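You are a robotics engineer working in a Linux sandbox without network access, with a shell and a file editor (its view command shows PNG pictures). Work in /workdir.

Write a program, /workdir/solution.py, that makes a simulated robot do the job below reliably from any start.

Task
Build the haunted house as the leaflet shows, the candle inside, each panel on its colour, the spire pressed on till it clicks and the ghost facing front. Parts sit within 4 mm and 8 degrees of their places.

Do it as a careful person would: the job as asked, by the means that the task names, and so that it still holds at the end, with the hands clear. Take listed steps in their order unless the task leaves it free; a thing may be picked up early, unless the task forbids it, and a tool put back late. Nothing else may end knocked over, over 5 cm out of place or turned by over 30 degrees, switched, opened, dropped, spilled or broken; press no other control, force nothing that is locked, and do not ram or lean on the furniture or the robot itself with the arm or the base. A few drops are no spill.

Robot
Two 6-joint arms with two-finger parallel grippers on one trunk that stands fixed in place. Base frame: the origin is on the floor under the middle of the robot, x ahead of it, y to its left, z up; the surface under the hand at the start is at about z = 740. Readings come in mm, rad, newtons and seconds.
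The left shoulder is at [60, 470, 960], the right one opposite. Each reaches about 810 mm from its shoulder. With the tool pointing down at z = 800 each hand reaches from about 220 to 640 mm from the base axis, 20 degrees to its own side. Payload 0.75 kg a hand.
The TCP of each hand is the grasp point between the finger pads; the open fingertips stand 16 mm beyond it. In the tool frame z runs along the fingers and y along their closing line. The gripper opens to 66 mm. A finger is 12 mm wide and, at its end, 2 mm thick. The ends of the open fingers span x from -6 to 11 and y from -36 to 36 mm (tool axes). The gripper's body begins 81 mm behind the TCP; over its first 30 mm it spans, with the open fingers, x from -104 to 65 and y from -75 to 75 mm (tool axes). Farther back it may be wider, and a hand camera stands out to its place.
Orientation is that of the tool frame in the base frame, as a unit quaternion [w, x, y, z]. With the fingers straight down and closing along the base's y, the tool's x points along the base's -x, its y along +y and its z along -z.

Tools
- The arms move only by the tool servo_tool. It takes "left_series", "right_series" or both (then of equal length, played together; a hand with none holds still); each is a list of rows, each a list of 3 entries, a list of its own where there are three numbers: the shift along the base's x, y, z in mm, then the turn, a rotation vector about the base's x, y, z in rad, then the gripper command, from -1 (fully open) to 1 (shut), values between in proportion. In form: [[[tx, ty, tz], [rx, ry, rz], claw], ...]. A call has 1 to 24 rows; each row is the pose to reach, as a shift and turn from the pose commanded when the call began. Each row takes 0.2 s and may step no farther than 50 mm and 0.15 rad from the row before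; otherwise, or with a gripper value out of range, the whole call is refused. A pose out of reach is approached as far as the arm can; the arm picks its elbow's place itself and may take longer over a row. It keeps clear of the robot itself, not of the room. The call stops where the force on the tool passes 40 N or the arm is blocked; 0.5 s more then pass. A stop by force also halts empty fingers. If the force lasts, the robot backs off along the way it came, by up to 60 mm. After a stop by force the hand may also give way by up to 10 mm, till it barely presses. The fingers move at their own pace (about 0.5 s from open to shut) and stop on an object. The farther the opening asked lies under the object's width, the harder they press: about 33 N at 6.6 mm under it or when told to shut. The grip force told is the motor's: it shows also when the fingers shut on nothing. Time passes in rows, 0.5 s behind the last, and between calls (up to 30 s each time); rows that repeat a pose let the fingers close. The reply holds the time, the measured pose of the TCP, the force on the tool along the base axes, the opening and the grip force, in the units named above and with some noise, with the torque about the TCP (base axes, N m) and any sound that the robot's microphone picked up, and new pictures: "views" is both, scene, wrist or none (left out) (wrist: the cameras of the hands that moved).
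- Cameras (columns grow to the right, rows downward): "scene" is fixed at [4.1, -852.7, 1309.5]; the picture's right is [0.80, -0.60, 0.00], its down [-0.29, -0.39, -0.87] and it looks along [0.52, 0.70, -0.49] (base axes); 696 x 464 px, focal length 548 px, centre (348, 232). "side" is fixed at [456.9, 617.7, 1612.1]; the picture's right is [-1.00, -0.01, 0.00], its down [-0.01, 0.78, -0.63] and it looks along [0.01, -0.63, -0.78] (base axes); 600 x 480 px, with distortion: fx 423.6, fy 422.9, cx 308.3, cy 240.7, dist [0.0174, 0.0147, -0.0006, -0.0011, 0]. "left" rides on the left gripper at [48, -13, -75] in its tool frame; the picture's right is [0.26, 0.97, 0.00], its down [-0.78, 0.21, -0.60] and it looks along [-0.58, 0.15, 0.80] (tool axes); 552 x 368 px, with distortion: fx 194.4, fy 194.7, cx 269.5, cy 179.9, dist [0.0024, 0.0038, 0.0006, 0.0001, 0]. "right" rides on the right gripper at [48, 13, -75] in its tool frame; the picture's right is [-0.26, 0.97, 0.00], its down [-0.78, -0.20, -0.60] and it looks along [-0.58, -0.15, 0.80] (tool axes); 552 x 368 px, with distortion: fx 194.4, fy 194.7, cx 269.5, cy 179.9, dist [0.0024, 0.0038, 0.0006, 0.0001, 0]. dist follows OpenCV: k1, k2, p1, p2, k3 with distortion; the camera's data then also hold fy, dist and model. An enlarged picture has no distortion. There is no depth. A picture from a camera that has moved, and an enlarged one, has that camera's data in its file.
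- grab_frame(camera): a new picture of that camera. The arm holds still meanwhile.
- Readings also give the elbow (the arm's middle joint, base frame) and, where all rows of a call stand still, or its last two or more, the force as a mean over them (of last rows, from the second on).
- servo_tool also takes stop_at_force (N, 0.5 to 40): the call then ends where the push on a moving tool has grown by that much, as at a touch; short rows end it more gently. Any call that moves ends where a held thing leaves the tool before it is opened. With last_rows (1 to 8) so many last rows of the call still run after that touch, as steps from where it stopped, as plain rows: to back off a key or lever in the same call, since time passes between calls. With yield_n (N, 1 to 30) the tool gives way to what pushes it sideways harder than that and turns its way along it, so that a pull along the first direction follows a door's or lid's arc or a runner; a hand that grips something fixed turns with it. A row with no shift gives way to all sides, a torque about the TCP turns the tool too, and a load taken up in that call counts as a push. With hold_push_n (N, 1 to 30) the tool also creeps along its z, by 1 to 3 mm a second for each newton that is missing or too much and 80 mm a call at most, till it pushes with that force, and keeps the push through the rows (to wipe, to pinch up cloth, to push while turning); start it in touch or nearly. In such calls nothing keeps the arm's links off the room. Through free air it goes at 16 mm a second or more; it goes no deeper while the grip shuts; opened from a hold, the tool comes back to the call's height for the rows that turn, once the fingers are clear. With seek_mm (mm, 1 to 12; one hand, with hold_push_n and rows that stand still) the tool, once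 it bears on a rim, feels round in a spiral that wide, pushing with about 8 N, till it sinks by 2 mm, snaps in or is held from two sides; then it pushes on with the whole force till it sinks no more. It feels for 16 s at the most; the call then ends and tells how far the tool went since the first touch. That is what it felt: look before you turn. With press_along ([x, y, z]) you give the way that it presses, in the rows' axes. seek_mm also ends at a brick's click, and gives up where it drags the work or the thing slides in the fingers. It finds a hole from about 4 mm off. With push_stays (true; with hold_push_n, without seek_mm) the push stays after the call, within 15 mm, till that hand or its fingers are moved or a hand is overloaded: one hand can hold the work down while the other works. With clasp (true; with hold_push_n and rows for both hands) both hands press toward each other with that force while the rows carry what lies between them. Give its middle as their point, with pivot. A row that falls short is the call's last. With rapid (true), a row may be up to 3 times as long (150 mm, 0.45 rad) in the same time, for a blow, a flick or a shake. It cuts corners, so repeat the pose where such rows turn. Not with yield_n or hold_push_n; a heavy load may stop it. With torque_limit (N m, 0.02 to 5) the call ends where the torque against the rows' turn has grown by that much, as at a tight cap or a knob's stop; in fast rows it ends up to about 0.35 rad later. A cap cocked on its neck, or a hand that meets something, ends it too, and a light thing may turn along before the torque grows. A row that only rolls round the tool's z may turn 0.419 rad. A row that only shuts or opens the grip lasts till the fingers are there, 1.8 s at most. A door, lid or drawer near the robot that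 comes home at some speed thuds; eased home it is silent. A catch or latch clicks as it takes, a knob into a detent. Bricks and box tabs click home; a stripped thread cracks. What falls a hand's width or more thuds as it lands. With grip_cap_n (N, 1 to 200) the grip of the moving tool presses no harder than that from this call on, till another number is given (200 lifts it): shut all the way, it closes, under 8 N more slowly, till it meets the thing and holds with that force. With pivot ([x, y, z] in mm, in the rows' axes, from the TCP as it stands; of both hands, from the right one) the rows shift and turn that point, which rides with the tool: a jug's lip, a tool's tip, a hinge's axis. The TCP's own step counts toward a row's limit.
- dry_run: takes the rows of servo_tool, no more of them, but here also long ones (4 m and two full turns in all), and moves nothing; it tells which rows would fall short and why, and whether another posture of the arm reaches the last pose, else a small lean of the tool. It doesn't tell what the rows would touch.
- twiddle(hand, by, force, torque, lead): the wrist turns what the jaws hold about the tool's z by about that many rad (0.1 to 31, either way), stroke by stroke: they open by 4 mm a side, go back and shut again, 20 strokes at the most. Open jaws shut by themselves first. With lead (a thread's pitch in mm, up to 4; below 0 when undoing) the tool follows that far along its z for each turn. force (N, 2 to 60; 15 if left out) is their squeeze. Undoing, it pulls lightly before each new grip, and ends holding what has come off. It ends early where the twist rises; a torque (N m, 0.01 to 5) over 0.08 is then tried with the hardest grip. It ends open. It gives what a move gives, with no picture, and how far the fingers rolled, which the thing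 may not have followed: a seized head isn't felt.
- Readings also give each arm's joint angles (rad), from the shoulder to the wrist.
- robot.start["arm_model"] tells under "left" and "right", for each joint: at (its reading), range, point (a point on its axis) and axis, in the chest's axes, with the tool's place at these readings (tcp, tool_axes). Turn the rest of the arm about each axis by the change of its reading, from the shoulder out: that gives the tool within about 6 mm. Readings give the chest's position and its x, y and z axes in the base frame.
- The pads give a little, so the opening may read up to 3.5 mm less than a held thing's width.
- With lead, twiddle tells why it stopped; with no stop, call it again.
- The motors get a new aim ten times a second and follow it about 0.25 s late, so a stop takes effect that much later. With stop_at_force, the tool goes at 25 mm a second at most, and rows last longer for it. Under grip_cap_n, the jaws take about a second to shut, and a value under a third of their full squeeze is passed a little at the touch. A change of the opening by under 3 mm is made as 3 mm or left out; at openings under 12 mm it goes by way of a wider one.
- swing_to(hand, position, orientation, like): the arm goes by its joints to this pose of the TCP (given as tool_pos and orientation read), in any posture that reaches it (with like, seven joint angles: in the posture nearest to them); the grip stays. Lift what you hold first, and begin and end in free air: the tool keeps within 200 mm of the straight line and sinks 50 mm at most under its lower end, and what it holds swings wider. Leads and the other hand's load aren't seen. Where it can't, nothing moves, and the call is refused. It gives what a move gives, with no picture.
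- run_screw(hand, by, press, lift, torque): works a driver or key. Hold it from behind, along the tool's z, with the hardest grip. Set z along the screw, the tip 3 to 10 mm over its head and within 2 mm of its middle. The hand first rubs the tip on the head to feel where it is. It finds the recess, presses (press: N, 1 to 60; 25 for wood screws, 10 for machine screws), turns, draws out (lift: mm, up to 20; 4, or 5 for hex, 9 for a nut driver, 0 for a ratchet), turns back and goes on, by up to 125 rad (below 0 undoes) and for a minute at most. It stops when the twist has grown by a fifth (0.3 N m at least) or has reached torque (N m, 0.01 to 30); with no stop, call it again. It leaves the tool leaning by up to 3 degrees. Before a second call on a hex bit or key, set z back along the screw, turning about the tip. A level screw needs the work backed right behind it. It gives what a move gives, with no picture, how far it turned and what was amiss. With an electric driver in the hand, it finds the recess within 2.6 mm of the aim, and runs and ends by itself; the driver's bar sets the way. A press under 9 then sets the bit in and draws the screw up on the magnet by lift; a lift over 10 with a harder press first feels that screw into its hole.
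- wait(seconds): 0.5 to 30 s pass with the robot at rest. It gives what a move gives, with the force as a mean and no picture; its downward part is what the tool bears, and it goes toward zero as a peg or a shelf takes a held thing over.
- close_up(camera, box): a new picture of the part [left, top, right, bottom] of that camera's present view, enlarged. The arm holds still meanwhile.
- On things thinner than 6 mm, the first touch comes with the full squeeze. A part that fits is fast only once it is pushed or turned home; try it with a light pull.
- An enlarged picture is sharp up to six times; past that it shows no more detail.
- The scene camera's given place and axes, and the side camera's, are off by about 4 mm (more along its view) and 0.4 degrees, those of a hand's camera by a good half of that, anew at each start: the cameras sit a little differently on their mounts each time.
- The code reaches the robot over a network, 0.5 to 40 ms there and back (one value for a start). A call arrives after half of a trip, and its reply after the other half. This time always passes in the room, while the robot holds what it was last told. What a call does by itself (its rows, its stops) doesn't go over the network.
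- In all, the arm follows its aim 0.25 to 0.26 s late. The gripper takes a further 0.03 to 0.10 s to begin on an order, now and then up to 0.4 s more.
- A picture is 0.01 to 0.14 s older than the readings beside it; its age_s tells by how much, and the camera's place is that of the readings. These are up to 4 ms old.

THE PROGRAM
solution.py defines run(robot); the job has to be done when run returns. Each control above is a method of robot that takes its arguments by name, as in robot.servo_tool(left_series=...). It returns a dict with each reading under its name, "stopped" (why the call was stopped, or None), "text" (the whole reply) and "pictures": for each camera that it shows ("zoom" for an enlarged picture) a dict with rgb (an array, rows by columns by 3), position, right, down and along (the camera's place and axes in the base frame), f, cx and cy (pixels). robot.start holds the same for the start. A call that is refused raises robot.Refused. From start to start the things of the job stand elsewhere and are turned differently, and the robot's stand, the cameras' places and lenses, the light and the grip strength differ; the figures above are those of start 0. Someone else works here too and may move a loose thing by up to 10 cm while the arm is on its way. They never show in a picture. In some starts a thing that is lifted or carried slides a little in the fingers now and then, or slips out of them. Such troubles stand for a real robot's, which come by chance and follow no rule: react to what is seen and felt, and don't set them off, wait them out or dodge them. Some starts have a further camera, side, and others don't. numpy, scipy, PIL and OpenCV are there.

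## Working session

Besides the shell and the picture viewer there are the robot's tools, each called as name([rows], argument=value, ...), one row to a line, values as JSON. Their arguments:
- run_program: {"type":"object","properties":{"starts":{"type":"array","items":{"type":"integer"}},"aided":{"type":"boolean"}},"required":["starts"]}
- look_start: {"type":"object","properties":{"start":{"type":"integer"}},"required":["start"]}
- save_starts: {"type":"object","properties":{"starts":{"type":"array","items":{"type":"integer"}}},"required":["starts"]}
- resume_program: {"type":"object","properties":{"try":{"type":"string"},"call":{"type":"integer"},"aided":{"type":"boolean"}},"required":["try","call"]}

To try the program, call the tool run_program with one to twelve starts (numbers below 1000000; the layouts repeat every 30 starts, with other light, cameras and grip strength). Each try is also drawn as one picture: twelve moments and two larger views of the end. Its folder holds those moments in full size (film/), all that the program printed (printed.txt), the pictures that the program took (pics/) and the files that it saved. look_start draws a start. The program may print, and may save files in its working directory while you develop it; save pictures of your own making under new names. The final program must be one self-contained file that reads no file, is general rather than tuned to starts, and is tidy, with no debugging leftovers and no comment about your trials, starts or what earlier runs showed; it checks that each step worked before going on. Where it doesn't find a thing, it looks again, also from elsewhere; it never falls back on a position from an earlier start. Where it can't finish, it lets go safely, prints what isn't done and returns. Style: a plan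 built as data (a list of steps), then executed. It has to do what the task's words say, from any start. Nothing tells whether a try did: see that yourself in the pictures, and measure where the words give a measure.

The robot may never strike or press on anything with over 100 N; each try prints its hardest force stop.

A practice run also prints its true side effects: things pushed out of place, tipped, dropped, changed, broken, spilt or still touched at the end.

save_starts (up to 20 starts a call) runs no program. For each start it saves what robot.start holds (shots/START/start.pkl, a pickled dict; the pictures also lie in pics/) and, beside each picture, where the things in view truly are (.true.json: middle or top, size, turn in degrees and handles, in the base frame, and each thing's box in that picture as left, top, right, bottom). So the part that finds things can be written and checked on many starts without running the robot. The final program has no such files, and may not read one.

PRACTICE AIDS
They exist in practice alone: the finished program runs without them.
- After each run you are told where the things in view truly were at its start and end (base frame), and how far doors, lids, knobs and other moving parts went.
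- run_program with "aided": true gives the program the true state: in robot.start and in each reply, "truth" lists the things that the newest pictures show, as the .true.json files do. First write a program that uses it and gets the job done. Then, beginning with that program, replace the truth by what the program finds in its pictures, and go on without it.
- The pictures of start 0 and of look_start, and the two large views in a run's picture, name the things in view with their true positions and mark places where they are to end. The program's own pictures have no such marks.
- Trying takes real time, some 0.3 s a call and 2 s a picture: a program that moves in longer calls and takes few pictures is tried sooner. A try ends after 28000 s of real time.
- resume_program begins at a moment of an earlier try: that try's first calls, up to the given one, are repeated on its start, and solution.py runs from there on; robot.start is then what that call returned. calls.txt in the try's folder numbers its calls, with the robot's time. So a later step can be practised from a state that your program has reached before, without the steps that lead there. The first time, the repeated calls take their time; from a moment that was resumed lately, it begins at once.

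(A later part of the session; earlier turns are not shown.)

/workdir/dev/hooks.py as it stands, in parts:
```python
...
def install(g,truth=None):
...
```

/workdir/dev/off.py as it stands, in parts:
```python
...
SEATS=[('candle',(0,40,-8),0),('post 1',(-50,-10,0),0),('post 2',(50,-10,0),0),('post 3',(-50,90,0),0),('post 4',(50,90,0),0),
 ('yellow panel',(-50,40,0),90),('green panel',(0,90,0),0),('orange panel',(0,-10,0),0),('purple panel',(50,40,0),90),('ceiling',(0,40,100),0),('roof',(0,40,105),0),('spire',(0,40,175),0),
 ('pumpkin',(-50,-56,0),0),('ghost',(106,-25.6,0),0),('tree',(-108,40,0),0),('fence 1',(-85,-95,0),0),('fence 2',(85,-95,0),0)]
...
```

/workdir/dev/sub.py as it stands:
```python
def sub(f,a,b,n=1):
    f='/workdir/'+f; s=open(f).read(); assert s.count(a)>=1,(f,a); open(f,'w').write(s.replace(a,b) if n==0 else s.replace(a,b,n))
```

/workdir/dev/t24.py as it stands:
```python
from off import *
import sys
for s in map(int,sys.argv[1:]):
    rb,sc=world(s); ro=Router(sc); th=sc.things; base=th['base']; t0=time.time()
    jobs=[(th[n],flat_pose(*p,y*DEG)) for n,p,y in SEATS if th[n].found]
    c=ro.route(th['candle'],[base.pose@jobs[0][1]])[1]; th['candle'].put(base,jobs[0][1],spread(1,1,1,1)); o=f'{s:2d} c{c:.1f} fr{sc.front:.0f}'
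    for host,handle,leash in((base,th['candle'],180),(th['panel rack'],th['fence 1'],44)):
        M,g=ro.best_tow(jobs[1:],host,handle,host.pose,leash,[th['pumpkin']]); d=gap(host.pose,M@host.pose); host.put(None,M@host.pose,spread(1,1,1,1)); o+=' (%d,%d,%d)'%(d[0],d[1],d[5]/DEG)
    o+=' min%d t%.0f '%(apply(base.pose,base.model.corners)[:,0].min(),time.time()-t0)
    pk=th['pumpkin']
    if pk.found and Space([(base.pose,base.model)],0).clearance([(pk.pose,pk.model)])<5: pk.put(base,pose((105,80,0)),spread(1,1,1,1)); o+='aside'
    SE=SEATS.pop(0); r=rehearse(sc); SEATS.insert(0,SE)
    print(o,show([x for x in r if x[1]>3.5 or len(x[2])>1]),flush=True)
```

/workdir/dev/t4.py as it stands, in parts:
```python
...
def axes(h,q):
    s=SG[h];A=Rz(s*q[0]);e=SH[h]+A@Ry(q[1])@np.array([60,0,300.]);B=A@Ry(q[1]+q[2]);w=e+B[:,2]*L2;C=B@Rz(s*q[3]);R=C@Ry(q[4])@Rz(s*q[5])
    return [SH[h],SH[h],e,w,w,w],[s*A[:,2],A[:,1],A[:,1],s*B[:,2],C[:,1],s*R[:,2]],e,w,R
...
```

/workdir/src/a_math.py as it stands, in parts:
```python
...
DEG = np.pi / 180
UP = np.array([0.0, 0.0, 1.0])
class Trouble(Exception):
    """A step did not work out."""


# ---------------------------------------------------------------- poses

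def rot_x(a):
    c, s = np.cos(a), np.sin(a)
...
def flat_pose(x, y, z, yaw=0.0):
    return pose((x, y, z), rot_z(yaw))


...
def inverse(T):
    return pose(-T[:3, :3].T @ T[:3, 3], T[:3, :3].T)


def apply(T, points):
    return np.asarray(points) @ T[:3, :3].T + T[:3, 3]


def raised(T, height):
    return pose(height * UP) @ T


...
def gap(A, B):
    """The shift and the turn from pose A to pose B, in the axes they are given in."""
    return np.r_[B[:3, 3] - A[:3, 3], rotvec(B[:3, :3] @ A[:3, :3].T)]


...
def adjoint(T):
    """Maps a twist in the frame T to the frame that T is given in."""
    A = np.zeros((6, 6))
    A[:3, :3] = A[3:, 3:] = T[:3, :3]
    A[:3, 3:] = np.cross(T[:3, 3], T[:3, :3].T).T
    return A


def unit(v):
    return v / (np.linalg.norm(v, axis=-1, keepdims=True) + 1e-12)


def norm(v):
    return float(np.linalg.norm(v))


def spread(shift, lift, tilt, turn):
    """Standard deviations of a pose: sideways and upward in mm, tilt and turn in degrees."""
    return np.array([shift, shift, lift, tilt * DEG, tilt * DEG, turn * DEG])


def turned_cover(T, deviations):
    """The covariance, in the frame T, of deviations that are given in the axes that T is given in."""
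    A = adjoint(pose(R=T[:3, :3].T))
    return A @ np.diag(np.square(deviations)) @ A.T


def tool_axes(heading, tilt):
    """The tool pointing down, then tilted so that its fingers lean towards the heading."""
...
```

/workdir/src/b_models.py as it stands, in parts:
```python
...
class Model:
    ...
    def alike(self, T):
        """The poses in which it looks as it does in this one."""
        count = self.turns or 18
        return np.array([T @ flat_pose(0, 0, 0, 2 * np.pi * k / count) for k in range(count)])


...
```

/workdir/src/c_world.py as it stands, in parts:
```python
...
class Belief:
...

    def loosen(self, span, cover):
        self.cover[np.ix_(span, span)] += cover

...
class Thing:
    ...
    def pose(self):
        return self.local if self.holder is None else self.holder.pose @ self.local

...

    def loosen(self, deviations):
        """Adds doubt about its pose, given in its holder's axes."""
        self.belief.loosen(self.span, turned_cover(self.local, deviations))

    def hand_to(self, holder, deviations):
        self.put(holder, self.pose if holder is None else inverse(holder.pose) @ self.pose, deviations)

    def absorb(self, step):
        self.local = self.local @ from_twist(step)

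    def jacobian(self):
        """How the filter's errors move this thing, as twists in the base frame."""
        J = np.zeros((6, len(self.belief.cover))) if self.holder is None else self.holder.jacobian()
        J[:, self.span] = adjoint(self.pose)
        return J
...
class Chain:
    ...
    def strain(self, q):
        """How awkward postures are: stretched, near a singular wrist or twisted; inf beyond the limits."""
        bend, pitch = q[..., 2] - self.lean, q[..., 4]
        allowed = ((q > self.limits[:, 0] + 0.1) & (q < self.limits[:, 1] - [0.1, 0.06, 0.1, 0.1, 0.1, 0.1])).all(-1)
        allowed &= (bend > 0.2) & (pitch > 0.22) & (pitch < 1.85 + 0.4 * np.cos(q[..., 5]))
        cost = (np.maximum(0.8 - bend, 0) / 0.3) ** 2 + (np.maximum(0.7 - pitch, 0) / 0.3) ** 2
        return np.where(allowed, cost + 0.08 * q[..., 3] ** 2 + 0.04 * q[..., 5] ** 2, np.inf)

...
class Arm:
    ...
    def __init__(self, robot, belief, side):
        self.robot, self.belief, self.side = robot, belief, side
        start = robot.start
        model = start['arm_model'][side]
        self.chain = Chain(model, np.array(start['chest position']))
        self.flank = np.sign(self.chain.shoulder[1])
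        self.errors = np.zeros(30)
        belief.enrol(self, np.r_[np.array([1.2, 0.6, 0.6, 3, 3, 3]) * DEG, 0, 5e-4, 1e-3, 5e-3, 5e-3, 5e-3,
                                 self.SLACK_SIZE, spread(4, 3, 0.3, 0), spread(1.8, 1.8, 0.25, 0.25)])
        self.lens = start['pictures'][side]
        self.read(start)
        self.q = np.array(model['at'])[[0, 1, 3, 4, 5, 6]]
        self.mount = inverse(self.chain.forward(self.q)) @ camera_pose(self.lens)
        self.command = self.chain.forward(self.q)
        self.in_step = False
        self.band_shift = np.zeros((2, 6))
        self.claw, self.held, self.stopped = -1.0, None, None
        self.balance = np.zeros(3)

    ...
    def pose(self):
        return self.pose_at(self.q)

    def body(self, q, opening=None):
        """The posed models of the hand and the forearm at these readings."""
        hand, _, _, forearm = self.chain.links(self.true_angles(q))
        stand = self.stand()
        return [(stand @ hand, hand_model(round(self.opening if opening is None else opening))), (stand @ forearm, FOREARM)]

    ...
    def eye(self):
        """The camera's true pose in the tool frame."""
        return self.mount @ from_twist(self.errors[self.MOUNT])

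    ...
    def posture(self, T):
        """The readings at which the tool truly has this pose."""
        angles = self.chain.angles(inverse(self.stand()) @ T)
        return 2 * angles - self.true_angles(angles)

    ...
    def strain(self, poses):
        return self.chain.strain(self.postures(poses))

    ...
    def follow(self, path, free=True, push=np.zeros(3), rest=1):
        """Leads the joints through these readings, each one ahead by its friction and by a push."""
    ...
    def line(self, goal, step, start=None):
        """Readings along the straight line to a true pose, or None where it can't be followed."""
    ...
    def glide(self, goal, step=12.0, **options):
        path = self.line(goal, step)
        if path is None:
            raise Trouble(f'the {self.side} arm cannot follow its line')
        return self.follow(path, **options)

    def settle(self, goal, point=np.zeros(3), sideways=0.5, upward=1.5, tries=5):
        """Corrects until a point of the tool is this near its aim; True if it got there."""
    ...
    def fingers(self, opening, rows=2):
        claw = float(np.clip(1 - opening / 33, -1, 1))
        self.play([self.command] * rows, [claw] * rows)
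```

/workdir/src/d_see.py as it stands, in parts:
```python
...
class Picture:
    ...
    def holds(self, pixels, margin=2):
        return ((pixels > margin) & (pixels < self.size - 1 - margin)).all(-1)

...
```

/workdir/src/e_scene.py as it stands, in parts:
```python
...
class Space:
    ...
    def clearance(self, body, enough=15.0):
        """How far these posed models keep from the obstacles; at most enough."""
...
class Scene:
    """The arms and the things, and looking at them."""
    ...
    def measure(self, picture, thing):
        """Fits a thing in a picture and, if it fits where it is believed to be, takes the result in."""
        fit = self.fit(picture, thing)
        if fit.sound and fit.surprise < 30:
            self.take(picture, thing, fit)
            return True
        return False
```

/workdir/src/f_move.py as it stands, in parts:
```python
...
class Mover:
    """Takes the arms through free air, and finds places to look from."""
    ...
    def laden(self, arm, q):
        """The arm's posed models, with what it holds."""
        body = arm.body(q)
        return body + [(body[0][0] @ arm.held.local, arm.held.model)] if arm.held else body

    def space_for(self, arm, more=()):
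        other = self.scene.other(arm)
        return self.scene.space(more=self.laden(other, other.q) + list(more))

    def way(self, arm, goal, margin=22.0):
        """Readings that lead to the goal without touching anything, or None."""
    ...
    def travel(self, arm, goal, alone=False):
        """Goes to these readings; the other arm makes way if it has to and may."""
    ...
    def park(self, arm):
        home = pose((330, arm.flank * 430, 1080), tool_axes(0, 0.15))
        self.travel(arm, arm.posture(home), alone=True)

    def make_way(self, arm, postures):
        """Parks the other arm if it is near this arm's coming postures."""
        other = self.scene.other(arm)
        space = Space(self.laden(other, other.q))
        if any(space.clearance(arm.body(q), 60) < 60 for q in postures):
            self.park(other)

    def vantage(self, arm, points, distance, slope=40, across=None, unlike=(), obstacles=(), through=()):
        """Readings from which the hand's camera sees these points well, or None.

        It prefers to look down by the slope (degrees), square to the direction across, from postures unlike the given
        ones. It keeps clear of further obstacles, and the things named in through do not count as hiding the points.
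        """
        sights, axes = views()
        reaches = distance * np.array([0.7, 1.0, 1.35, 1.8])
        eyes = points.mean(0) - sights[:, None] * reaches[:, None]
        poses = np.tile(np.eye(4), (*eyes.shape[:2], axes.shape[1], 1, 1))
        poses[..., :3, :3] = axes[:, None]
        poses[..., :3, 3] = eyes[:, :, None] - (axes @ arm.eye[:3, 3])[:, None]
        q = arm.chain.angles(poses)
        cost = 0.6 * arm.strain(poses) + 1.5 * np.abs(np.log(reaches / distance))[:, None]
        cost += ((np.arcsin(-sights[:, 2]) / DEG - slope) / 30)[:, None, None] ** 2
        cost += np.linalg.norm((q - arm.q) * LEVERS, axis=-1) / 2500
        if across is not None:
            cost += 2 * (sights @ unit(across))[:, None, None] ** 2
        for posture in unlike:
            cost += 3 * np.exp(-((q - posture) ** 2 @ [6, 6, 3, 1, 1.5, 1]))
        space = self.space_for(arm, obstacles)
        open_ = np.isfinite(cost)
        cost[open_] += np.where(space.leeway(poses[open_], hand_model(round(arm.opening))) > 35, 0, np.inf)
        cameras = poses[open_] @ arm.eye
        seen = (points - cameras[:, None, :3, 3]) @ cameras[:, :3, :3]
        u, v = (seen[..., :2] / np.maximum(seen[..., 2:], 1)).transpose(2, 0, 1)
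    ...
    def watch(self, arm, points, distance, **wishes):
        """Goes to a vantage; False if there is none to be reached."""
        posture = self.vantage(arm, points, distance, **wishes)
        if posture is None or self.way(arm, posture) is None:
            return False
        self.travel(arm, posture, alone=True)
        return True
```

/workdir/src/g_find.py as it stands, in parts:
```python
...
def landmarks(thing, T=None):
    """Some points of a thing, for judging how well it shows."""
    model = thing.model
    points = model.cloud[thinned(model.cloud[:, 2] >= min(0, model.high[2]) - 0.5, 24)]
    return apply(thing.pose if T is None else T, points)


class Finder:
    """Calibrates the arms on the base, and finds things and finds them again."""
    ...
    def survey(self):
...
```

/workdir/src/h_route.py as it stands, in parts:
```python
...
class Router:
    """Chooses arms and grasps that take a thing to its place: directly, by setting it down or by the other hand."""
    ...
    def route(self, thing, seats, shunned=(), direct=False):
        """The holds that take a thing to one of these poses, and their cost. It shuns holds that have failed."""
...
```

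```bash
cd /workdir; python - <<'E'
import sys; sys.path.insert(0,'dev')
from sub import sub
sub('src/c_world.py','''    def loosen(self, deviations):
        """Adds doubt about its pose, given in its holder's axes."""
        self.belief.loosen(self.span, turned_cover(self.local, deviations))

    def hand_to(self, holder, deviations):
        self.put(holder, self.pose if holder is None else inverse(holder.pose) @ self.pose, deviations)
''','''    def loosen(self, deviations):
        """Adds doubt about its pose, given in its holder's axes; in a hand it turns about the pads."""
        A = adjoint(inverse(self.local) @ pose(PAD if isinstance(self.holder, Arm) else self.local[:3, 3]))
        self.belief.loosen(self.span, A @ np.diag(np.square(deviations)) @ A.T)

    def hand_to(self, holder, deviations):
        self.put(holder, self.pose if holder is None else inverse(holder.pose) @ self.pose, deviations)

    def count_as(self, T):
        """Takes the one of its alike poses that is nearest to T for its pose."""
        turn = min(self.model.alike(np.eye(4)), key=lambda turn: norm(gap(self.pose @ turn, T)[3:]))
        self.local = self.local @ turn
        self.belief.transform(self.span, adjoint(inverse(turn)))
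''')
sub('src/c_world.py','''    def loosen(self, span, cover):''','''    def transform(self, span, A):
        self.cover[span, :] = A @ self.cover[span, :]
        self.cover[:, span] = self.cover[:, span] @ A.T

    def loosen(self, span, cover):''')
sub('src/a_math.py','''def turned_cover(T, deviations):
    """The covariance, in the frame T, of deviations that are given in the axes that T is given in."""
    A = adjoint(pose(R=T[:3, :3].T))
    return A @ np.diag(np.square(deviations)) @ A.T


''','')
sub('src/f_move.py','slope=40, across=None,','slope=40, bias=None,')
sub('src/f_move.py','''        It prefers to look down by the slope (degrees), square to the direction across, from postures unlike the given
        ones. It keeps''','''        It prefers to look down by the slope (degrees), along lines with a low bias, from postures unlike the given
        ones. It keeps''')
sub('src/f_move.py','''        if across is not None:
            cost += 2 * (sights @ unit(across))[:, None, None] ** 2''','''        if bias:
            cost += bias(sights)[:, None, None]''')
E
grep -n turned_cover src/*.py
cat > src/i_handle.py <<'E'


# ---------------------------------------------------------------- handling

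GRIPPED = np.array([1.5, 1.0, 1.5, 2 * DEG, 3 * DEG, 2 * DEG])
SLID = np.array([1.0, 0.15, 1.0, 0.4 * DEG, 2 * DEG, 0.4 * DEG])
NUDGED = spread(0.8, 0.05, 0.02, 0.4)
SET_DOWN = spread(1.5, 1.5, 1.5, 2)


def support(thing):
    """The thing on the table that this one rides on, or else itself."""
    return support(thing.holder) if isinstance(thing.holder, Thing) else thing


def backed(T, distance):
    return T @ pose((0, 0, -distance))


def frame_of(holder):
    return np.eye(4) if holder is None else holder.pose


class Handler:
    """Picks things up, passes them on and puts them down, and watches how that goes."""

    def __init__(self, scene, mover, finder):
        self.scene, self.mover, self.finder = scene, mover, finder

    # looking

    def track(self, picture, thing, doubt):
        """Measures a thing that may have shifted by about this much, or by a good deal more."""
        for scale in (1, 4):
            cover = self.scene.belief.cover.copy()
            thing.loosen(scale * doubt)
            if self.finder.measure(picture, thing):
                return True
            self.scene.belief.cover = cover
        return False

    def look_at(self, arm, thing, doubt):
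        """Measures a standing thing and what it rides on; True if it is there."""
        points = landmarks(thing)
        picture = self.scene.picture(arm, np.r_[points - 40, points + 40])
        if support(thing) is not thing:
            self.track(picture, support(thing), NUDGED)
        return self.track(picture, thing, doubt)

    def check_grip(self, arm):
        if arm.opening < arm.held_width - 2.2:
            thing, arm.held = arm.held, None
            thing.hand_to(None, SET_DOWN)
            thing.placed = False
            raise Trouble(f'the {thing.name} slipped out')

    def look_in_hand(self, arm, doubt=SLID):
        self.check_grip(arm)
        return self.track(self.scene.picture(arm), arm.held, doubt)

    def post_observer(self, arm, points, stages):
        """Brings the other hand to where it sees these points from the side, clear of the arm's coming poses."""
        other = self.scene.other(arm)
        coming = [limb for T in stages for limb in self.mover.laden(arm, arm.posture(T))]
        sight = unit((points.mean(0) - (stages[0] @ arm.eye)[:3, 3]) * [1, 1, 0])
        if not self.mover.watch(other, points, 230, slope=35, bias=lambda sights: 1.5 * (sights @ sight) ** 2,
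                                obstacles=coming):
            self.mover.park(other)

    # taking

    def reach(self, arm, thing, grasp, room):
        """Brings the open hand round a thing, looking at it on the way there."""
        def goal(distance):
            return backed(thing.pose @ grasp.pose, distance)

        arm.fingers(grasp.width + GAPE)
        space = self.mover.space_for(arm)
        for distance in (110, 75, room):
            q = arm.posture(goal(distance))
            if distance == room or np.isfinite(arm.chain.strain(q)) and space.clearance(arm.body(q), 20) >= 20:
                break
        self.mover.travel(arm, q, alone=thing.holder in self.scene.arms)
        doubt = SLID if thing.holder in self.scene.arms else NUDGED
        for distance in (room, 22):
            if not self.look_at(arm, thing, doubt):
                raise Lost(f'the {thing.name} is not where it was')
            arm.glide(goal(distance), 14)
        arm.settle(goal(22), PAD, 1.0, 1.5, 2)
        if not self.look_at(arm, thing, doubt / 4):
            raise Lost(f'the {thing.name} is not where it was')
        arm.glide(goal(0), 6)
        if not arm.settle(goal(0), PAD, 0.9, 1.2, 3) and norm(apply(goal(0), PAD) - apply(arm.pose, PAD)) > 3:
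            raise Trouble(f'the fingers do not get round the {thing.name}')

    def grip(self, arm, thing, grasp):
        arm.fingers(0, 5)
        if not -5.5 < arm.opening - grasp.width < 1.5 or arm.opening < 1.5:
            raise Lost(f'the fingers did not close on the {thing.name}')
        arm.held, arm.held_width = thing, arm.opening
        thing.put(arm, inverse(grasp.pose), GRIPPED)

    def take(self, thing, hold):
        arm = hold.arm
        thing.count_as(hold.start)
        self.mover.make_way(arm, [arm.posture(backed(thing.pose @ hold.grasp.pose, d)) for d in (0, STANDOFF, 110)])
        self.reach(arm, thing, hold.grasp, STANDOFF)
        self.grip(arm, thing, hold.grasp)
        self.look_in_hand(arm, SLID / 4)
        arm.glide(raised(arm.pose, LIFT), 5, free=False)
        self.look_in_hand(arm)

    def let_go(self, arm):
        """Takes the load off the arm, opens the fingers and draws them back."""
        thing, width = arm.held, arm.held_width
        arm.held = None
        arm.follow([arm.q], free=False)
        arm.fingers(width + 2 + GAPE, 4)
        self.back_off(arm)

    def back_off(self, arm):
        for distance in (STANDOFF, STANDOFF / 2):
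            path = arm.line(backed(arm.pose, distance), 8)
            if path:
                return arm.follow(path)

    def pass_on(self, thing, first, second):
        giver, taker = first.arm, second.arm
        self.mover.make_way(giver, [giver.posture(first.end @ inverse(thing.local))])
        self.mover.travel(giver, giver.posture(first.end @ inverse(thing.local)))
        self.look_in_hand(giver)
        thing.count_as(thing.pose @ inverse(first.end) @ second.start)
        self.reach(taker, thing, second.grasp, STANDOFF)
        self.grip(taker, thing, second.grasp)
        self.let_go(giver)
        self.look_in_hand(taker, SLID / 4)

    # putting

    def lower(self, arm, host, spot, entry):
        """Puts the held thing down on a spot, given in the host's frame; it enters there by some depth."""
        scene, thing = self.scene, arm.held
        foot = np.array([0, 0, thing.model.low[2]])

        def goal(height):
            return raised(frame_of(host) @ spot, height) @ inverse(thing.local)

        def points():
            seat = frame_of(host) @ spot
            return np.r_[landmarks(thing, raised(seat, entry + 5)), apply(seat, foot + entry * UP) + 14 * np.r_[np.eye(3)[:2], -np.eye(3)[:2]]]

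        def look():
            self.check_grip(arm)
            seen, doubt = set(), {thing: SLID, host: NUDGED}
            for viewer in (arm, scene.other(arm)):
                picture = scene.picture(viewer, None if viewer is arm else np.r_[points() - 45, points() + 45])
                for target in (host, thing):
                    if target and self.track(picture, target, doubt[target] * (target not in seen)):
                        seen.add(target)
            if host and host not in seen:
                raise Lost(f'the {host.name} is not where it was', host)
            if thing not in seen:
                raise Trouble(f'the {thing.name} does not show in the hand')

        self.post_observer(arm, points(), [goal(entry + 5), goal(entry + HOVER + 20), goal(0), backed(goal(0), STANDOFF)])
        self.mover.travel(arm, arm.posture(goal(entry + HOVER)))
        look()
        for attempt in range(3):
            arm.glide(goal(entry + 5), 6)
            for _ in range(3):
                arm.settle(goal(entry + 5), apply(thing.local, foot), 0.5, 2, 3)
                look()
                miss = apply(frame_of(host) @ spot, foot) - apply(thing.pose, foot)
                L('miss', miss, gap(thing.pose, frame_of(host) @ spot)[3:] / DEG)
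                if norm(miss[:2]) < 0.9:
                    break
            if self.descend(arm, goal, entry):
                return
        raise Trouble(f'the {thing.name} does not go in')

    def descend(self, arm, goal, entry):
        """Goes down in stages while the thing follows; True if it got all the way."""
        for height in [*np.arange(entry - 10, 6, -14), 0]:
            arm.glide(goal(height), 3.5, free=False)
            for push in (2, 4, 7):
                left = arm.pose[2, 3] - goal(height)[2, 3]
                L('   at', height, 'left', gap(goal(height), arm.pose)[:3], arm.force)
                if left < (3 if height else 0.8):
                    break
                arm.glide(goal(height - 1), 3.5, free=False, push=-push * UP)
            if arm.pose[2, 3] - goal(height)[2, 3] > (5 if height else 2):
                return False
        return True

    def press(self, arm):
        """Presses the held thing down until it clicks."""
        for push in (8, 14, 20, 26, 32):
            arm.follow([arm.q], free=False, push=-push * UP, rest=3)
            L('press', push, arm.pose[:3, 3], arm.force, arm.text)
            if 'click' in arm.text:
                return True
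        return False

    def put(self, arm, host, spot, entry, pressed=False):
        thing = arm.held
        self.lower(arm, host, spot, entry)
        if pressed:
            self.press(arm)
        thing.put(host, spot, SET_DOWN)
        self.let_go(arm)
        if not any([self.look_at(viewer, thing, 0 * SET_DOWN) for viewer in (arm, self.scene.other(arm))]):
            raise Lost(f'the {thing.name} is not where it was put')

    def tow(self, arm, host, move):
        """Slides a host by the part on it that the arm holds."""
        goal = move @ arm.pose
        arm.glide(goal, 6, free=False, push=-2 * UP)
        arm.settle(goal, PAD, 3, 3, 2)
E
python - <<'E'
import sys; sys.path.insert(0,'/workdir/dev')
from sub import sub
sub('src/a_math.py','''    """A step did not work out."""
''','''    """A step did not work out."""


class Lost(Trouble):
    """A thing is not where it is believed to be."""
''')
sub('src/c_world.py',"self.claw, self.held, self.stopped = -1.0, None, None","self.claw, self.held, self.held_width, self.stopped = -1.0, None, 0.0, None")
E
cat >> dev/hooks.py <<'E'

class Counted:
    "counts the calls, for resuming"
    def __init__(s,robot,n=0): s.__dict__.update(robot=robot,n=n,start=robot.start,Refused=robot.Refused)
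    def __getattr__(s,k):
        f=getattr(s.robot,k)
        def w(*a,**kw):
            s.n+=1
            return f(*a,**kw)
        return w
def _statics(g,scene):
    out={}
    for n,t in scene.things.items():
        if n!='ghost': out[n]=t.model
    return out
def dump(name,robot,obj,g):
    class P(pickle.Pickler):
        def persistent_id(s,o):
            if o is robot: return 'robot'
            if isinstance(o,type) and g.get(o.__name__) is o: return 'cls '+o.__name__
    os.makedirs('state',exist_ok=True)
    P(open('state/%04d_%s.pkl'%(robot.n,name.replace(' ','_')),'wb')).dump(obj)
def load(path,robot,g):
    class U(pickle.Unpickler):
        def persistent_load(s,k): return robot if k=='robot' else g[k[4:]]
    robot.n=int(os.path.basename(path)[:4])
    return U(open(path,'rb')).load()
E
cat > solution.py <<'E'
import sys,time; sys.path.insert(0,'/workdir/dev')
import core,hooks,traceback
from dbg import *
SEATS=[('candle',(0,40,-8),0),('post 1',(-50,-10,0),0),('post 2',(50,-10,0),0),('post 3',(-50,90,0),0),('post 4',(50,90,0),0),
 ('yellow panel',(-50,40,0),90),('green panel',(0,90,0),0),('orange panel',(0,-10,0),0),('purple panel',(50,40,0),90),('ceiling',(0,40,100),0),('roof',(0,40,105),0),('spire',(0,40,175),0),
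 ('pumpkin',(-50,-56,0),0),('ghost',(106,-25.6,0),0),('tree',(-108,40,0),0),('fence 1',(-85,-95,0),0),('fence 2',(85,-95,0),0)]
def run(robot):
    wrap,L=hooks.install(vars(core)); robot=hooks.Counted(robot)
    sc=Scene(robot); mv=Mover(sc); fi=Finder(sc,mv); ro=Router(sc); ha=Handler(sc,mv,fi); t0=time.time()
    wrap(Finder,'search',lambda r,f,t,near=None:L('search',t.name,r))
    fi.survey(); base=sc.things['base']
    for n,p,y in SEATS:
        t=sc.things[n]; seat=flat_pose(*p,y*DEG); L('=====',n,robot.n)
        hooks.dump(n,robot,sc,vars(core))
        H,c=ro.route(t,[base.pose@seat]); L('route',c,[h.arm.side for h in H])
        if not np.isfinite(c): print(n,'no route'); continue
        spot=inverse(base.pose)@H[-1].end
        try:
            ha.take(t,H[0])
            if len(H)>1 and t.model.stands:
                ha.put(H[0].arm,None,H[0].end,0); ha.take(t,H[1])
            elif len(H)>1: ha.pass_on(t,*H)
            ha.put(H[-1].arm,base,spot,t.model.entry,n=='spire')
            L('placed',gap(base.pose@spot,t.pose)*[1,1,1,57,57,57]); print(n,round(c,1),len(H),gap(base.pose@spot,t.pose)*[1,1,1,57,57,57],round(time.time()-t0))
        except Trouble as e:
            print(n,'TROUBLE',e); L(traceback.format_exc()); return
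E
cd dev; python t24.py 0 2 3 4 5 6 7 8 9; python off.py 0 2 3 4 5 6 7 8 9
```

```text
 0 c1.3 fr260 (-42,43,3) (0,0,0) min232 t8  fe2:lr4.9 t=0
 2 c1.6 fr234 (-104,85,5) (0,0,0) min220 t8 aside  t=0
 3 c1.2 fr261 (-73,42,4) (0,0,0) min242 t8  pul:lr9.9 fe2:lr5.0 t=1
 4 c1.3 fr252 (-90,57,-3) (0,0,0) min237 t9 aside pun:lr10.2 ght:rl7.6 fe1:lr5.0 t=3
 5 c1.7 fr290 (-120,44,0) (0,0,0) min270 t8 aside pun:r4.7 t=0
 6 c1.4 fr247 (-119,41,4) (0,0,0) min221 t8 aside pul:lr9.8 fe2:lr5.0 t=1
 7 c0.8 fr246 (0,0,0) (0,0,0) min292 t8  ght:rl5.9 tre:lr5.9 fe1:lr4.9 t=3
 8 c1.2 fr257 (-14,29,1) (0,0,0) min244 t8  fe2:lr5.1 t=0
 9 c1.6 fr215 (-85,29,-5) (0,0,0) min187 t8  pun:rl9.2 tre:lr9.5 t=2
0 cae:l1.3 po1:r0.0 po2:r0.0 po3:r0.8 po4:r1.3 yel:l0.8 grl:l0.4 orl:l1.7 pul:lr11.6 ceg:l0.3 rof:r0.4 spe:r3.3 pun:r3.0 ght:r0.4 tre:l0.2 fe1:l0.6 fe2:lr4.9 t=7
2 cae:l1.6 po1:r0.2 po2:r0.0 po3:r1.1 po4:r0.2 yel:l3.1 grl:linf orl:l1.7 pul:lr10.0 ceg:l0.5 rof:r0.5 spe:r3.3 pun:l2.6 ght:r0.1 tre:l0.7 fe1:l0.4 fe2:lr5.0 t=7
3 cae:r1.2 po1:r0.0 po2:r0.0 po3:r2.3 po4:r0.7 yel:lr13.5 grl:linf orl:l2.3 pul:lr10.3 ceg:l0.6 rof:r0.3 spe:r3.5 pun:r2.6 ght:r0.2 tre:l0.6 fe1:l0.4 fe2:lr4.8 t=6
4 cae:l1.3 po1:r0.1 po2:r1.3 po3:r0.0 po4:r0.0 yel:l3.8 grl:l0.4 orl:l2.3 pul:l0.4 ceg:l0.3 rof:r0.3 spe:r3.2 pun:linf ght:rl8.0 tre:lr5.0 fe1:lr4.9 fe2:l0.9 t=7
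5 cae:l1.7 po1:r1.1 po2:r0.1 po3:rl11.2 po4:r0.6 yel:l2.0 grl:linf orl:linf pul:linf ceg:l0.4 rof:r0.9 spe:r3.4 pun:l2.8 ght:r0.5 tre:linf fe1:l0.4 fe2:lr5.1 t=5
6 cae:r1.4 po1:r0.0 po2:r0.0 po3:r2.0 po4:r0.5 yel:lr12.0 grl:linf orl:lr10.0 pul:lr9.8 ceg:l2.9 rof:r0.4 spe:r3.3 pun:r2.6 ght:r0.1 tre:l0.7 fe1:l0.3 fe2:lr4.9 t=6
7 cae:l0.8 po1:r0.0 po2:r1.4 po3:r0.0 po4:r0.0 yel:l2.3 grl:l0.1 orl:l0.8 pul:l0.1 ceg:l0.3 rof:r0.3 spe:r3.3 pun:r3.0 ght:rl5.9 tre:lr5.9 fe1:lr4.9 fe2:l0.6 t=9
8 cae:l1.2 po1:r0.0 po2:r0.0 po3:r0.1 po4:r0.8 yel:l0.3 grl:l0.2 orl:l3.4 pul:l1.6 ceg:l0.3 rof:r0.3 spe:r3.1 pun:r2.8 ght:r1.6 tre:l0.9 fe1:lr5.1 fe2:lr4.9 t=7
9 cae:l1.6 po1:r0.3 po2:r0.0 po3:r0.0 po4:r0.0 yel:lr10.1 grl:lr9.8 orl:l1.1 pul:l0.8 ceg:l0.4 rof:r0.3 spe:r3.4 pun:rl8.0 ght:r0.4 tre:linf fe1:linf fe2:l0.4 t=8
```

run_program(starts=[0,8,7,4])

```text
start 0: the program ran to its end; ended at 271 s after 157 calls; force stops 0; side effects: none; picture: runs/016_start0/film.png
truly, at the start (base frame, mm): haunted house base middle [445.0, -40.0, 761.0], turned -25.0 degrees; battery candle middle [304.0, 161.0, 767.0], turned -84.0 degrees; corner post middle [587.0, -282.0, 810.0], turned -89.0 degrees; corner post middle [588.0, -340.0, 810.0], turned -89.0 degrees; corner post middle [590.0, -398.0, 810.0], turned -89.0 degrees; corner post middle [591.0, -456.0, 810.0], turned -89.0 degrees; door panel middle [546.0, 362.0, 795.0], turned -91.0 degrees; bat panel middle [450.0, 364.0, 795.0], turned -91.0 degrees; cat panel middle [594.0, 362.0, 795.0], turned -91.0 degrees; web panel middle [498.0, 363.0, 795.0], turned -91.0 degrees; ceiling plate middle [331.0, 291.0, 784.0], turned -96.0 degrees; house roof middle [353.0, -418.0, 775.0], turned 167.0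 degrees; bare tree middle [595.0, 238.0, 811.0], turned -91.0 degrees; little ghost middle [579.0, -542.0, 773.0], turned -34.0 degrees; picket fence middle [451.0, 240.0, 773.0], turned -91.0 degrees; picket fence middle [523.0, 239.0, 773.0], turned -91.0 degrees
truly, at the end (base frame, mm): haunted house base middle [445.0, -40.0, 761.0], turned -25.0 degrees; battery candle middle [461.0, -3.0, 785.0], turned -172.0 degrees; corner post middle [395.0, -28.0, 822.0], turned -25.0 degrees; corner post middle [486.0, -71.0, 822.0], turned -25.0 degrees; corner post middle [590.0, -398.0, 810.0], turned -89.0 degrees; corner post middle [591.0, -456.0, 810.0], turned -89.0 degrees; door panel middle [546.0, 362.0, 795.0], turned -91.0 degrees; bat panel middle [450.0, 364.0, 795.0], turned -91.0 degrees; cat panel middle [594.0, 362.0, 795.0], turned -91.0 degrees; web panel middle [498.0, 363.0, 795.0], turned -91.0 degrees; ceiling plate middle [331.0, 291.0, 784.0], turned -96.0 degrees; house roof middle [353.0, -418.0, 775.0], turned 167.0 degrees; bare tree middle [595.0, 238.0, 811.0], turned -91.0 degrees; little ghost middle [579.0, -542.0, 773.0], turned -34.0 degrees; picket fence middle [451.0, 240.0, 773.0], turned -91.0 degrees; picket fence middle [523.0, 239.0, 773.0], turned -91.0 degrees
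candle 1.4 1 [-0.3  0.8 -5.7 -0.3 -0.1 -0.1] 191
post 1 0.0 1 [ 0.1 -0.  -0.   0.1 -0.1  0.1] 242
post 2 0.0 1 [ 0.  -0.5  0.1  0.1 -0.1 -0.6] 282
post 3 TROUBLE the post 3 is not where it was

start 8: the program ran to its end; ended at 342 s after 213 calls; force stops 0; side effects: none; picture: runs/016_start8/film.png
truly, at the start (base frame, mm): haunted house base middle [401.0, -45.0, 761.0], turned -2.0 degrees; battery candle middle [287.0, 132.0, 767.0], turned -107.0 degrees; corner post middle [577.0, -325.0, 810.0], turned -92.0 degrees; corner post middle [575.0, -383.0, 810.0], turned -92.0 degrees; corner post middle [572.0, -441.0, 810.0], turned -92.0 degrees; corner post middle [570.0, -499.0, 810.0], turned -92.0 degrees; door panel middle [557.0, 303.0, 795.0], turned -85.0 degrees; bat panel middle [462.0, 294.0, 795.0], turned -85.0 degrees; cat panel middle [605.0, 307.0, 795.0], turned -85.0 degrees; web panel middle [510.0, 298.0, 795.0], turned -85.0 degrees; ceiling plate middle [352.0, 385.0, 784.0], turned 93.0 degrees; house roof middle [372.0, -403.0, 775.0], turned 2.0 degrees; bare tree middle [618.0, 183.0, 811.0], turned -85.0 degrees; little ghost middle [504.0, -467.0, 780.0], turned -92.0 degrees; picket fence middle [475.0, 171.0, 773.0], turned -85.0 degrees; picket fence middle [546.0, 177.0, 773.0], turned -85.0 degrees
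truly, at the end (base frame, mm): haunted house base middle [401.0, -45.0, 761.0], turned -2.0 degrees; battery candle middle [402.0, -4.0, 785.0], turned 165.0 degrees; corner post middle [351.0, -53.0, 822.0], turned -3.0 degrees; corner post middle [451.0, -57.0, 822.0], turned -2.0 degrees; corner post middle [354.0, 47.0, 822.0], turned -2.0 degrees; corner post middle [570.0, -499.0, 810.0], turned -92.0 degrees; door panel middle [557.0, 303.0, 795.0], turned -85.0 degrees; bat panel middle [462.0, 294.0, 795.0], turned -85.0 degrees; cat panel middle [605.0, 307.0, 795.0], turned -85.0 degrees; web panel middle [510.0, 298.0, 795.0], turned -85.0 degrees; ceiling plate middle [352.0, 385.0, 784.0], turned 93.0 degrees; house roof middle [372.0, -403.0, 775.0], turned 2.0 degrees; bare tree middle [618.0, 183.0, 811.0], turned -85.0 degrees; little ghost middle [504.0, -467.0, 780.0], turned -92.0 degrees; picket fence middle [475.0, 171.0, 773.0], turned -85.0 degrees; picket fence middle [546.0, 177.0, 773.0], turned -85.0 degrees
candle 1.2 1 [-0.7  0.6 -5.6 -0.1  0.  -0.5] 219
post 1 0.0 1 [-0.1 -0.3 -0.1 -0.  -0.  -0.3] 267
post 2 0.0 1 [ 0.3 -0.1  0.1  0.  -0.1 -0.2] 310
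post 3 0.0 1 [-0.1 -0.3 -0.  -0.1 -0.   0.1] 371
post 4 TROUBLE the post 4 is not where it was

start 7: the program ran to its end; ended at 391 s after 249 calls; force stops 0; side effects: none; picture: runs/016_start7/film.png
truly, at the start (base frame, mm): haunted house base middle [423.0, 6.0, 761.0], turned 81.0 degrees; battery candle middle [311.0, 235.0, 767.0], turned 11.0 degrees; corner post middle [581.0, -215.0, 810.0], turned -75.0 degrees; corner post middle [596.0, -271.0, 810.0], turned -75.0 degrees; corner post middle [611.0, -327.0, 810.0], turned -75.0 degrees; corner post middle [626.0, -383.0, 810.0], turned -75.0 degrees; door panel middle [589.0, 371.0, 795.0], turned -93.0 degrees; bat panel middle [493.0, 376.0, 795.0], turned -93.0 degrees; cat panel middle [637.0, 368.0, 795.0], turned -93.0 degrees; web panel middle [541.0, 374.0, 795.0], turned -93.0 degrees; ceiling plate middle [356.0, 415.0, 784.0], turned -34.0 degrees; house roof middle [321.0, -391.0, 775.0], turned -91.0 degrees; bare tree middle [632.0, 244.0, 811.0], turned -93.0 degrees; little ghost middle [554.0, -372.0, 780.0], turned -75.0 degrees; picket fence middle [488.0, 253.0, 773.0], turned -93.0 degrees; picket fence middle [560.0, 248.0, 773.0], turned -93.0 degrees
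truly, at the end (base frame, mm): haunted house base middle [423.0, 6.0, 761.0], turned 81.0 degrees; battery candle middle [384.0, 12.0, 785.0], turned 6.0 degrees; corner post middle [424.0, -45.0, 822.0], turned -9.0 degrees; corner post middle [440.0, 53.0, 822.0], turned -9.0 degrees; corner post middle [325.0, -29.0, 822.0], turned -9.0 degrees; corner post middle [342.0, 70.0, 822.0], turned -9.0 degrees; door panel middle [589.0, 371.0, 795.0], turned -93.0 degrees; bat panel middle [493.0, 376.0, 795.0], turned -93.0 degrees; cat panel middle [637.0, 368.0, 795.0], turned -93.0 degrees; web panel middle [541.0, 374.0, 795.0], turned -93.0 degrees; ceiling plate middle [356.0, 415.0, 784.0], turned -34.0 degrees; house roof middle [321.0, -391.0, 775.0], turned -91.0 degrees; bare tree middle [632.0, 244.0, 811.0], turned -93.0 degrees; little ghost middle [555.0, -372.0, 780.0], turned -75.0 degrees; picket fence middle [488.0, 253.0, 773.0], turned -93.0 degrees; picket fence middle [560.0, 248.0, 773.0], turned -93.0 degrees
candle 0.8 1 [ 0.6 -0.  -5.3 -0.   0.1  0.2] 217
post 1 0.0 1 [-0.   0.2  0.1  0.1 -0.1  0.3] 274
post 2 1.4 1 [ 0.  -0.1 -0.   0.  -0.   0.1] 319
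post 3 0.0 1 [-0.1 -0.1 -0.   0.1 -0.1 -0.1] 367
post 4 0.0 1 [ 0.1  0.2 -0.3  0.  -0.1 -0. ] 425
yellow panel TROUBLE the yellow panel is not where it was

start 4: the program ran to its end; ended at 441 s after 290 calls; force stops 0; side effects: none; picture: runs/016_start4/film.png
truly, at the start (base frame, mm): haunted house base middle [459.0, -9.0, 761.0], turned 84.0 degrees; battery candle middle [333.0, 218.0, 767.0], turned 50.0 degrees; corner post middle [632.0, -273.0, 810.0], turned -98.0 degrees; corner post middle [624.0, -330.0, 810.0], turned -98.0 degrees; corner post middle [615.0, -387.0, 810.0], turned -98.0 degrees; corner post middle [607.0, -445.0, 810.0], turned -98.0 degrees; door panel middle [573.0, 397.0, 795.0], turned -101.0 degrees; bat panel middle [479.0, 416.0, 795.0], turned -101.0 degrees; cat panel middle [621.0, 388.0, 795.0], turned -101.0 degrees; web panel middle [526.0, 406.0, 795.0], turned -101.0 degrees; ceiling plate middle [330.0, 358.0, 784.0], turned -103.0 degrees; house roof middle [408.0, -344.0, 775.0], turned -173.0 degrees; bare tree middle [599.0, 266.0, 811.0], turned -101.0 degrees; little ghost middle [513.0, -510.0, 754.0], turned -8.0 degrees; picket fence middle [458.0, 294.0, 773.0], turned -101.0 degrees; picket fence middle [528.0, 280.0, 773.0], turned -101.0 degrees
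truly, at the end (base frame, mm): haunted house base middle [459.0, -9.0, 761.0], turned 84.0 degrees; battery candle middle [419.0, -4.0, 785.0], turned 135.0 degrees; corner post middle [463.0, -60.0, 822.0], turned -6.0 degrees; corner post middle [475.0, 40.0, 822.0], turned -97.0 degrees; corner post middle [364.0, -49.0, 822.0], turned -6.0 degrees; corner post middle [375.0, 50.0, 822.0], turned -6.0 degrees; door panel middle [573.0, 397.0, 795.0], turned -101.0 degrees; bat panel middle [479.0, 416.0, 795.0], turned -101.0 degrees; cat panel middle [621.0, 388.0, 795.0], turned -101.0 degrees; web panel middle [526.0, 406.0, 795.0], turned -101.0 degrees; ceiling plate middle [330.0, 358.0, 784.0], turned -103.0 degrees; house roof middle [408.0, -344.0, 775.0], turned -173.0 degrees; bare tree middle [599.0, 266.0, 811.0], turned -101.0 degrees; little ghost middle [513.0, -510.0, 754.0], turned -8.0 degrees; picket fence middle [458.0, 294.0, 773.0], turned -101.0 degrees; picket fence middle [528.0, 280.0, 773.0], turned -101.0 degrees
candle 1.3 1 [-0.7  0.5 -5.5 -0.3 -0.   0.3] 215
post 1 0.1 1 [ 0.1 -0.2  0.1 -0.  -0.1 -0. ] 279
post 2 1.3 1 [ 0.4 -0.  -0.  -0.  -0.1 -0.2] 377
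post 3 0.0 1 [ 0.3 -0.2  0.  -0.  -0.1  0.3] 436
post 4 0.0 1 [ 0.1 -0.1 -0.  -0.1 -0.1  0.1] 478
yellow panel TROUBLE the yellow panel is not where it was
```

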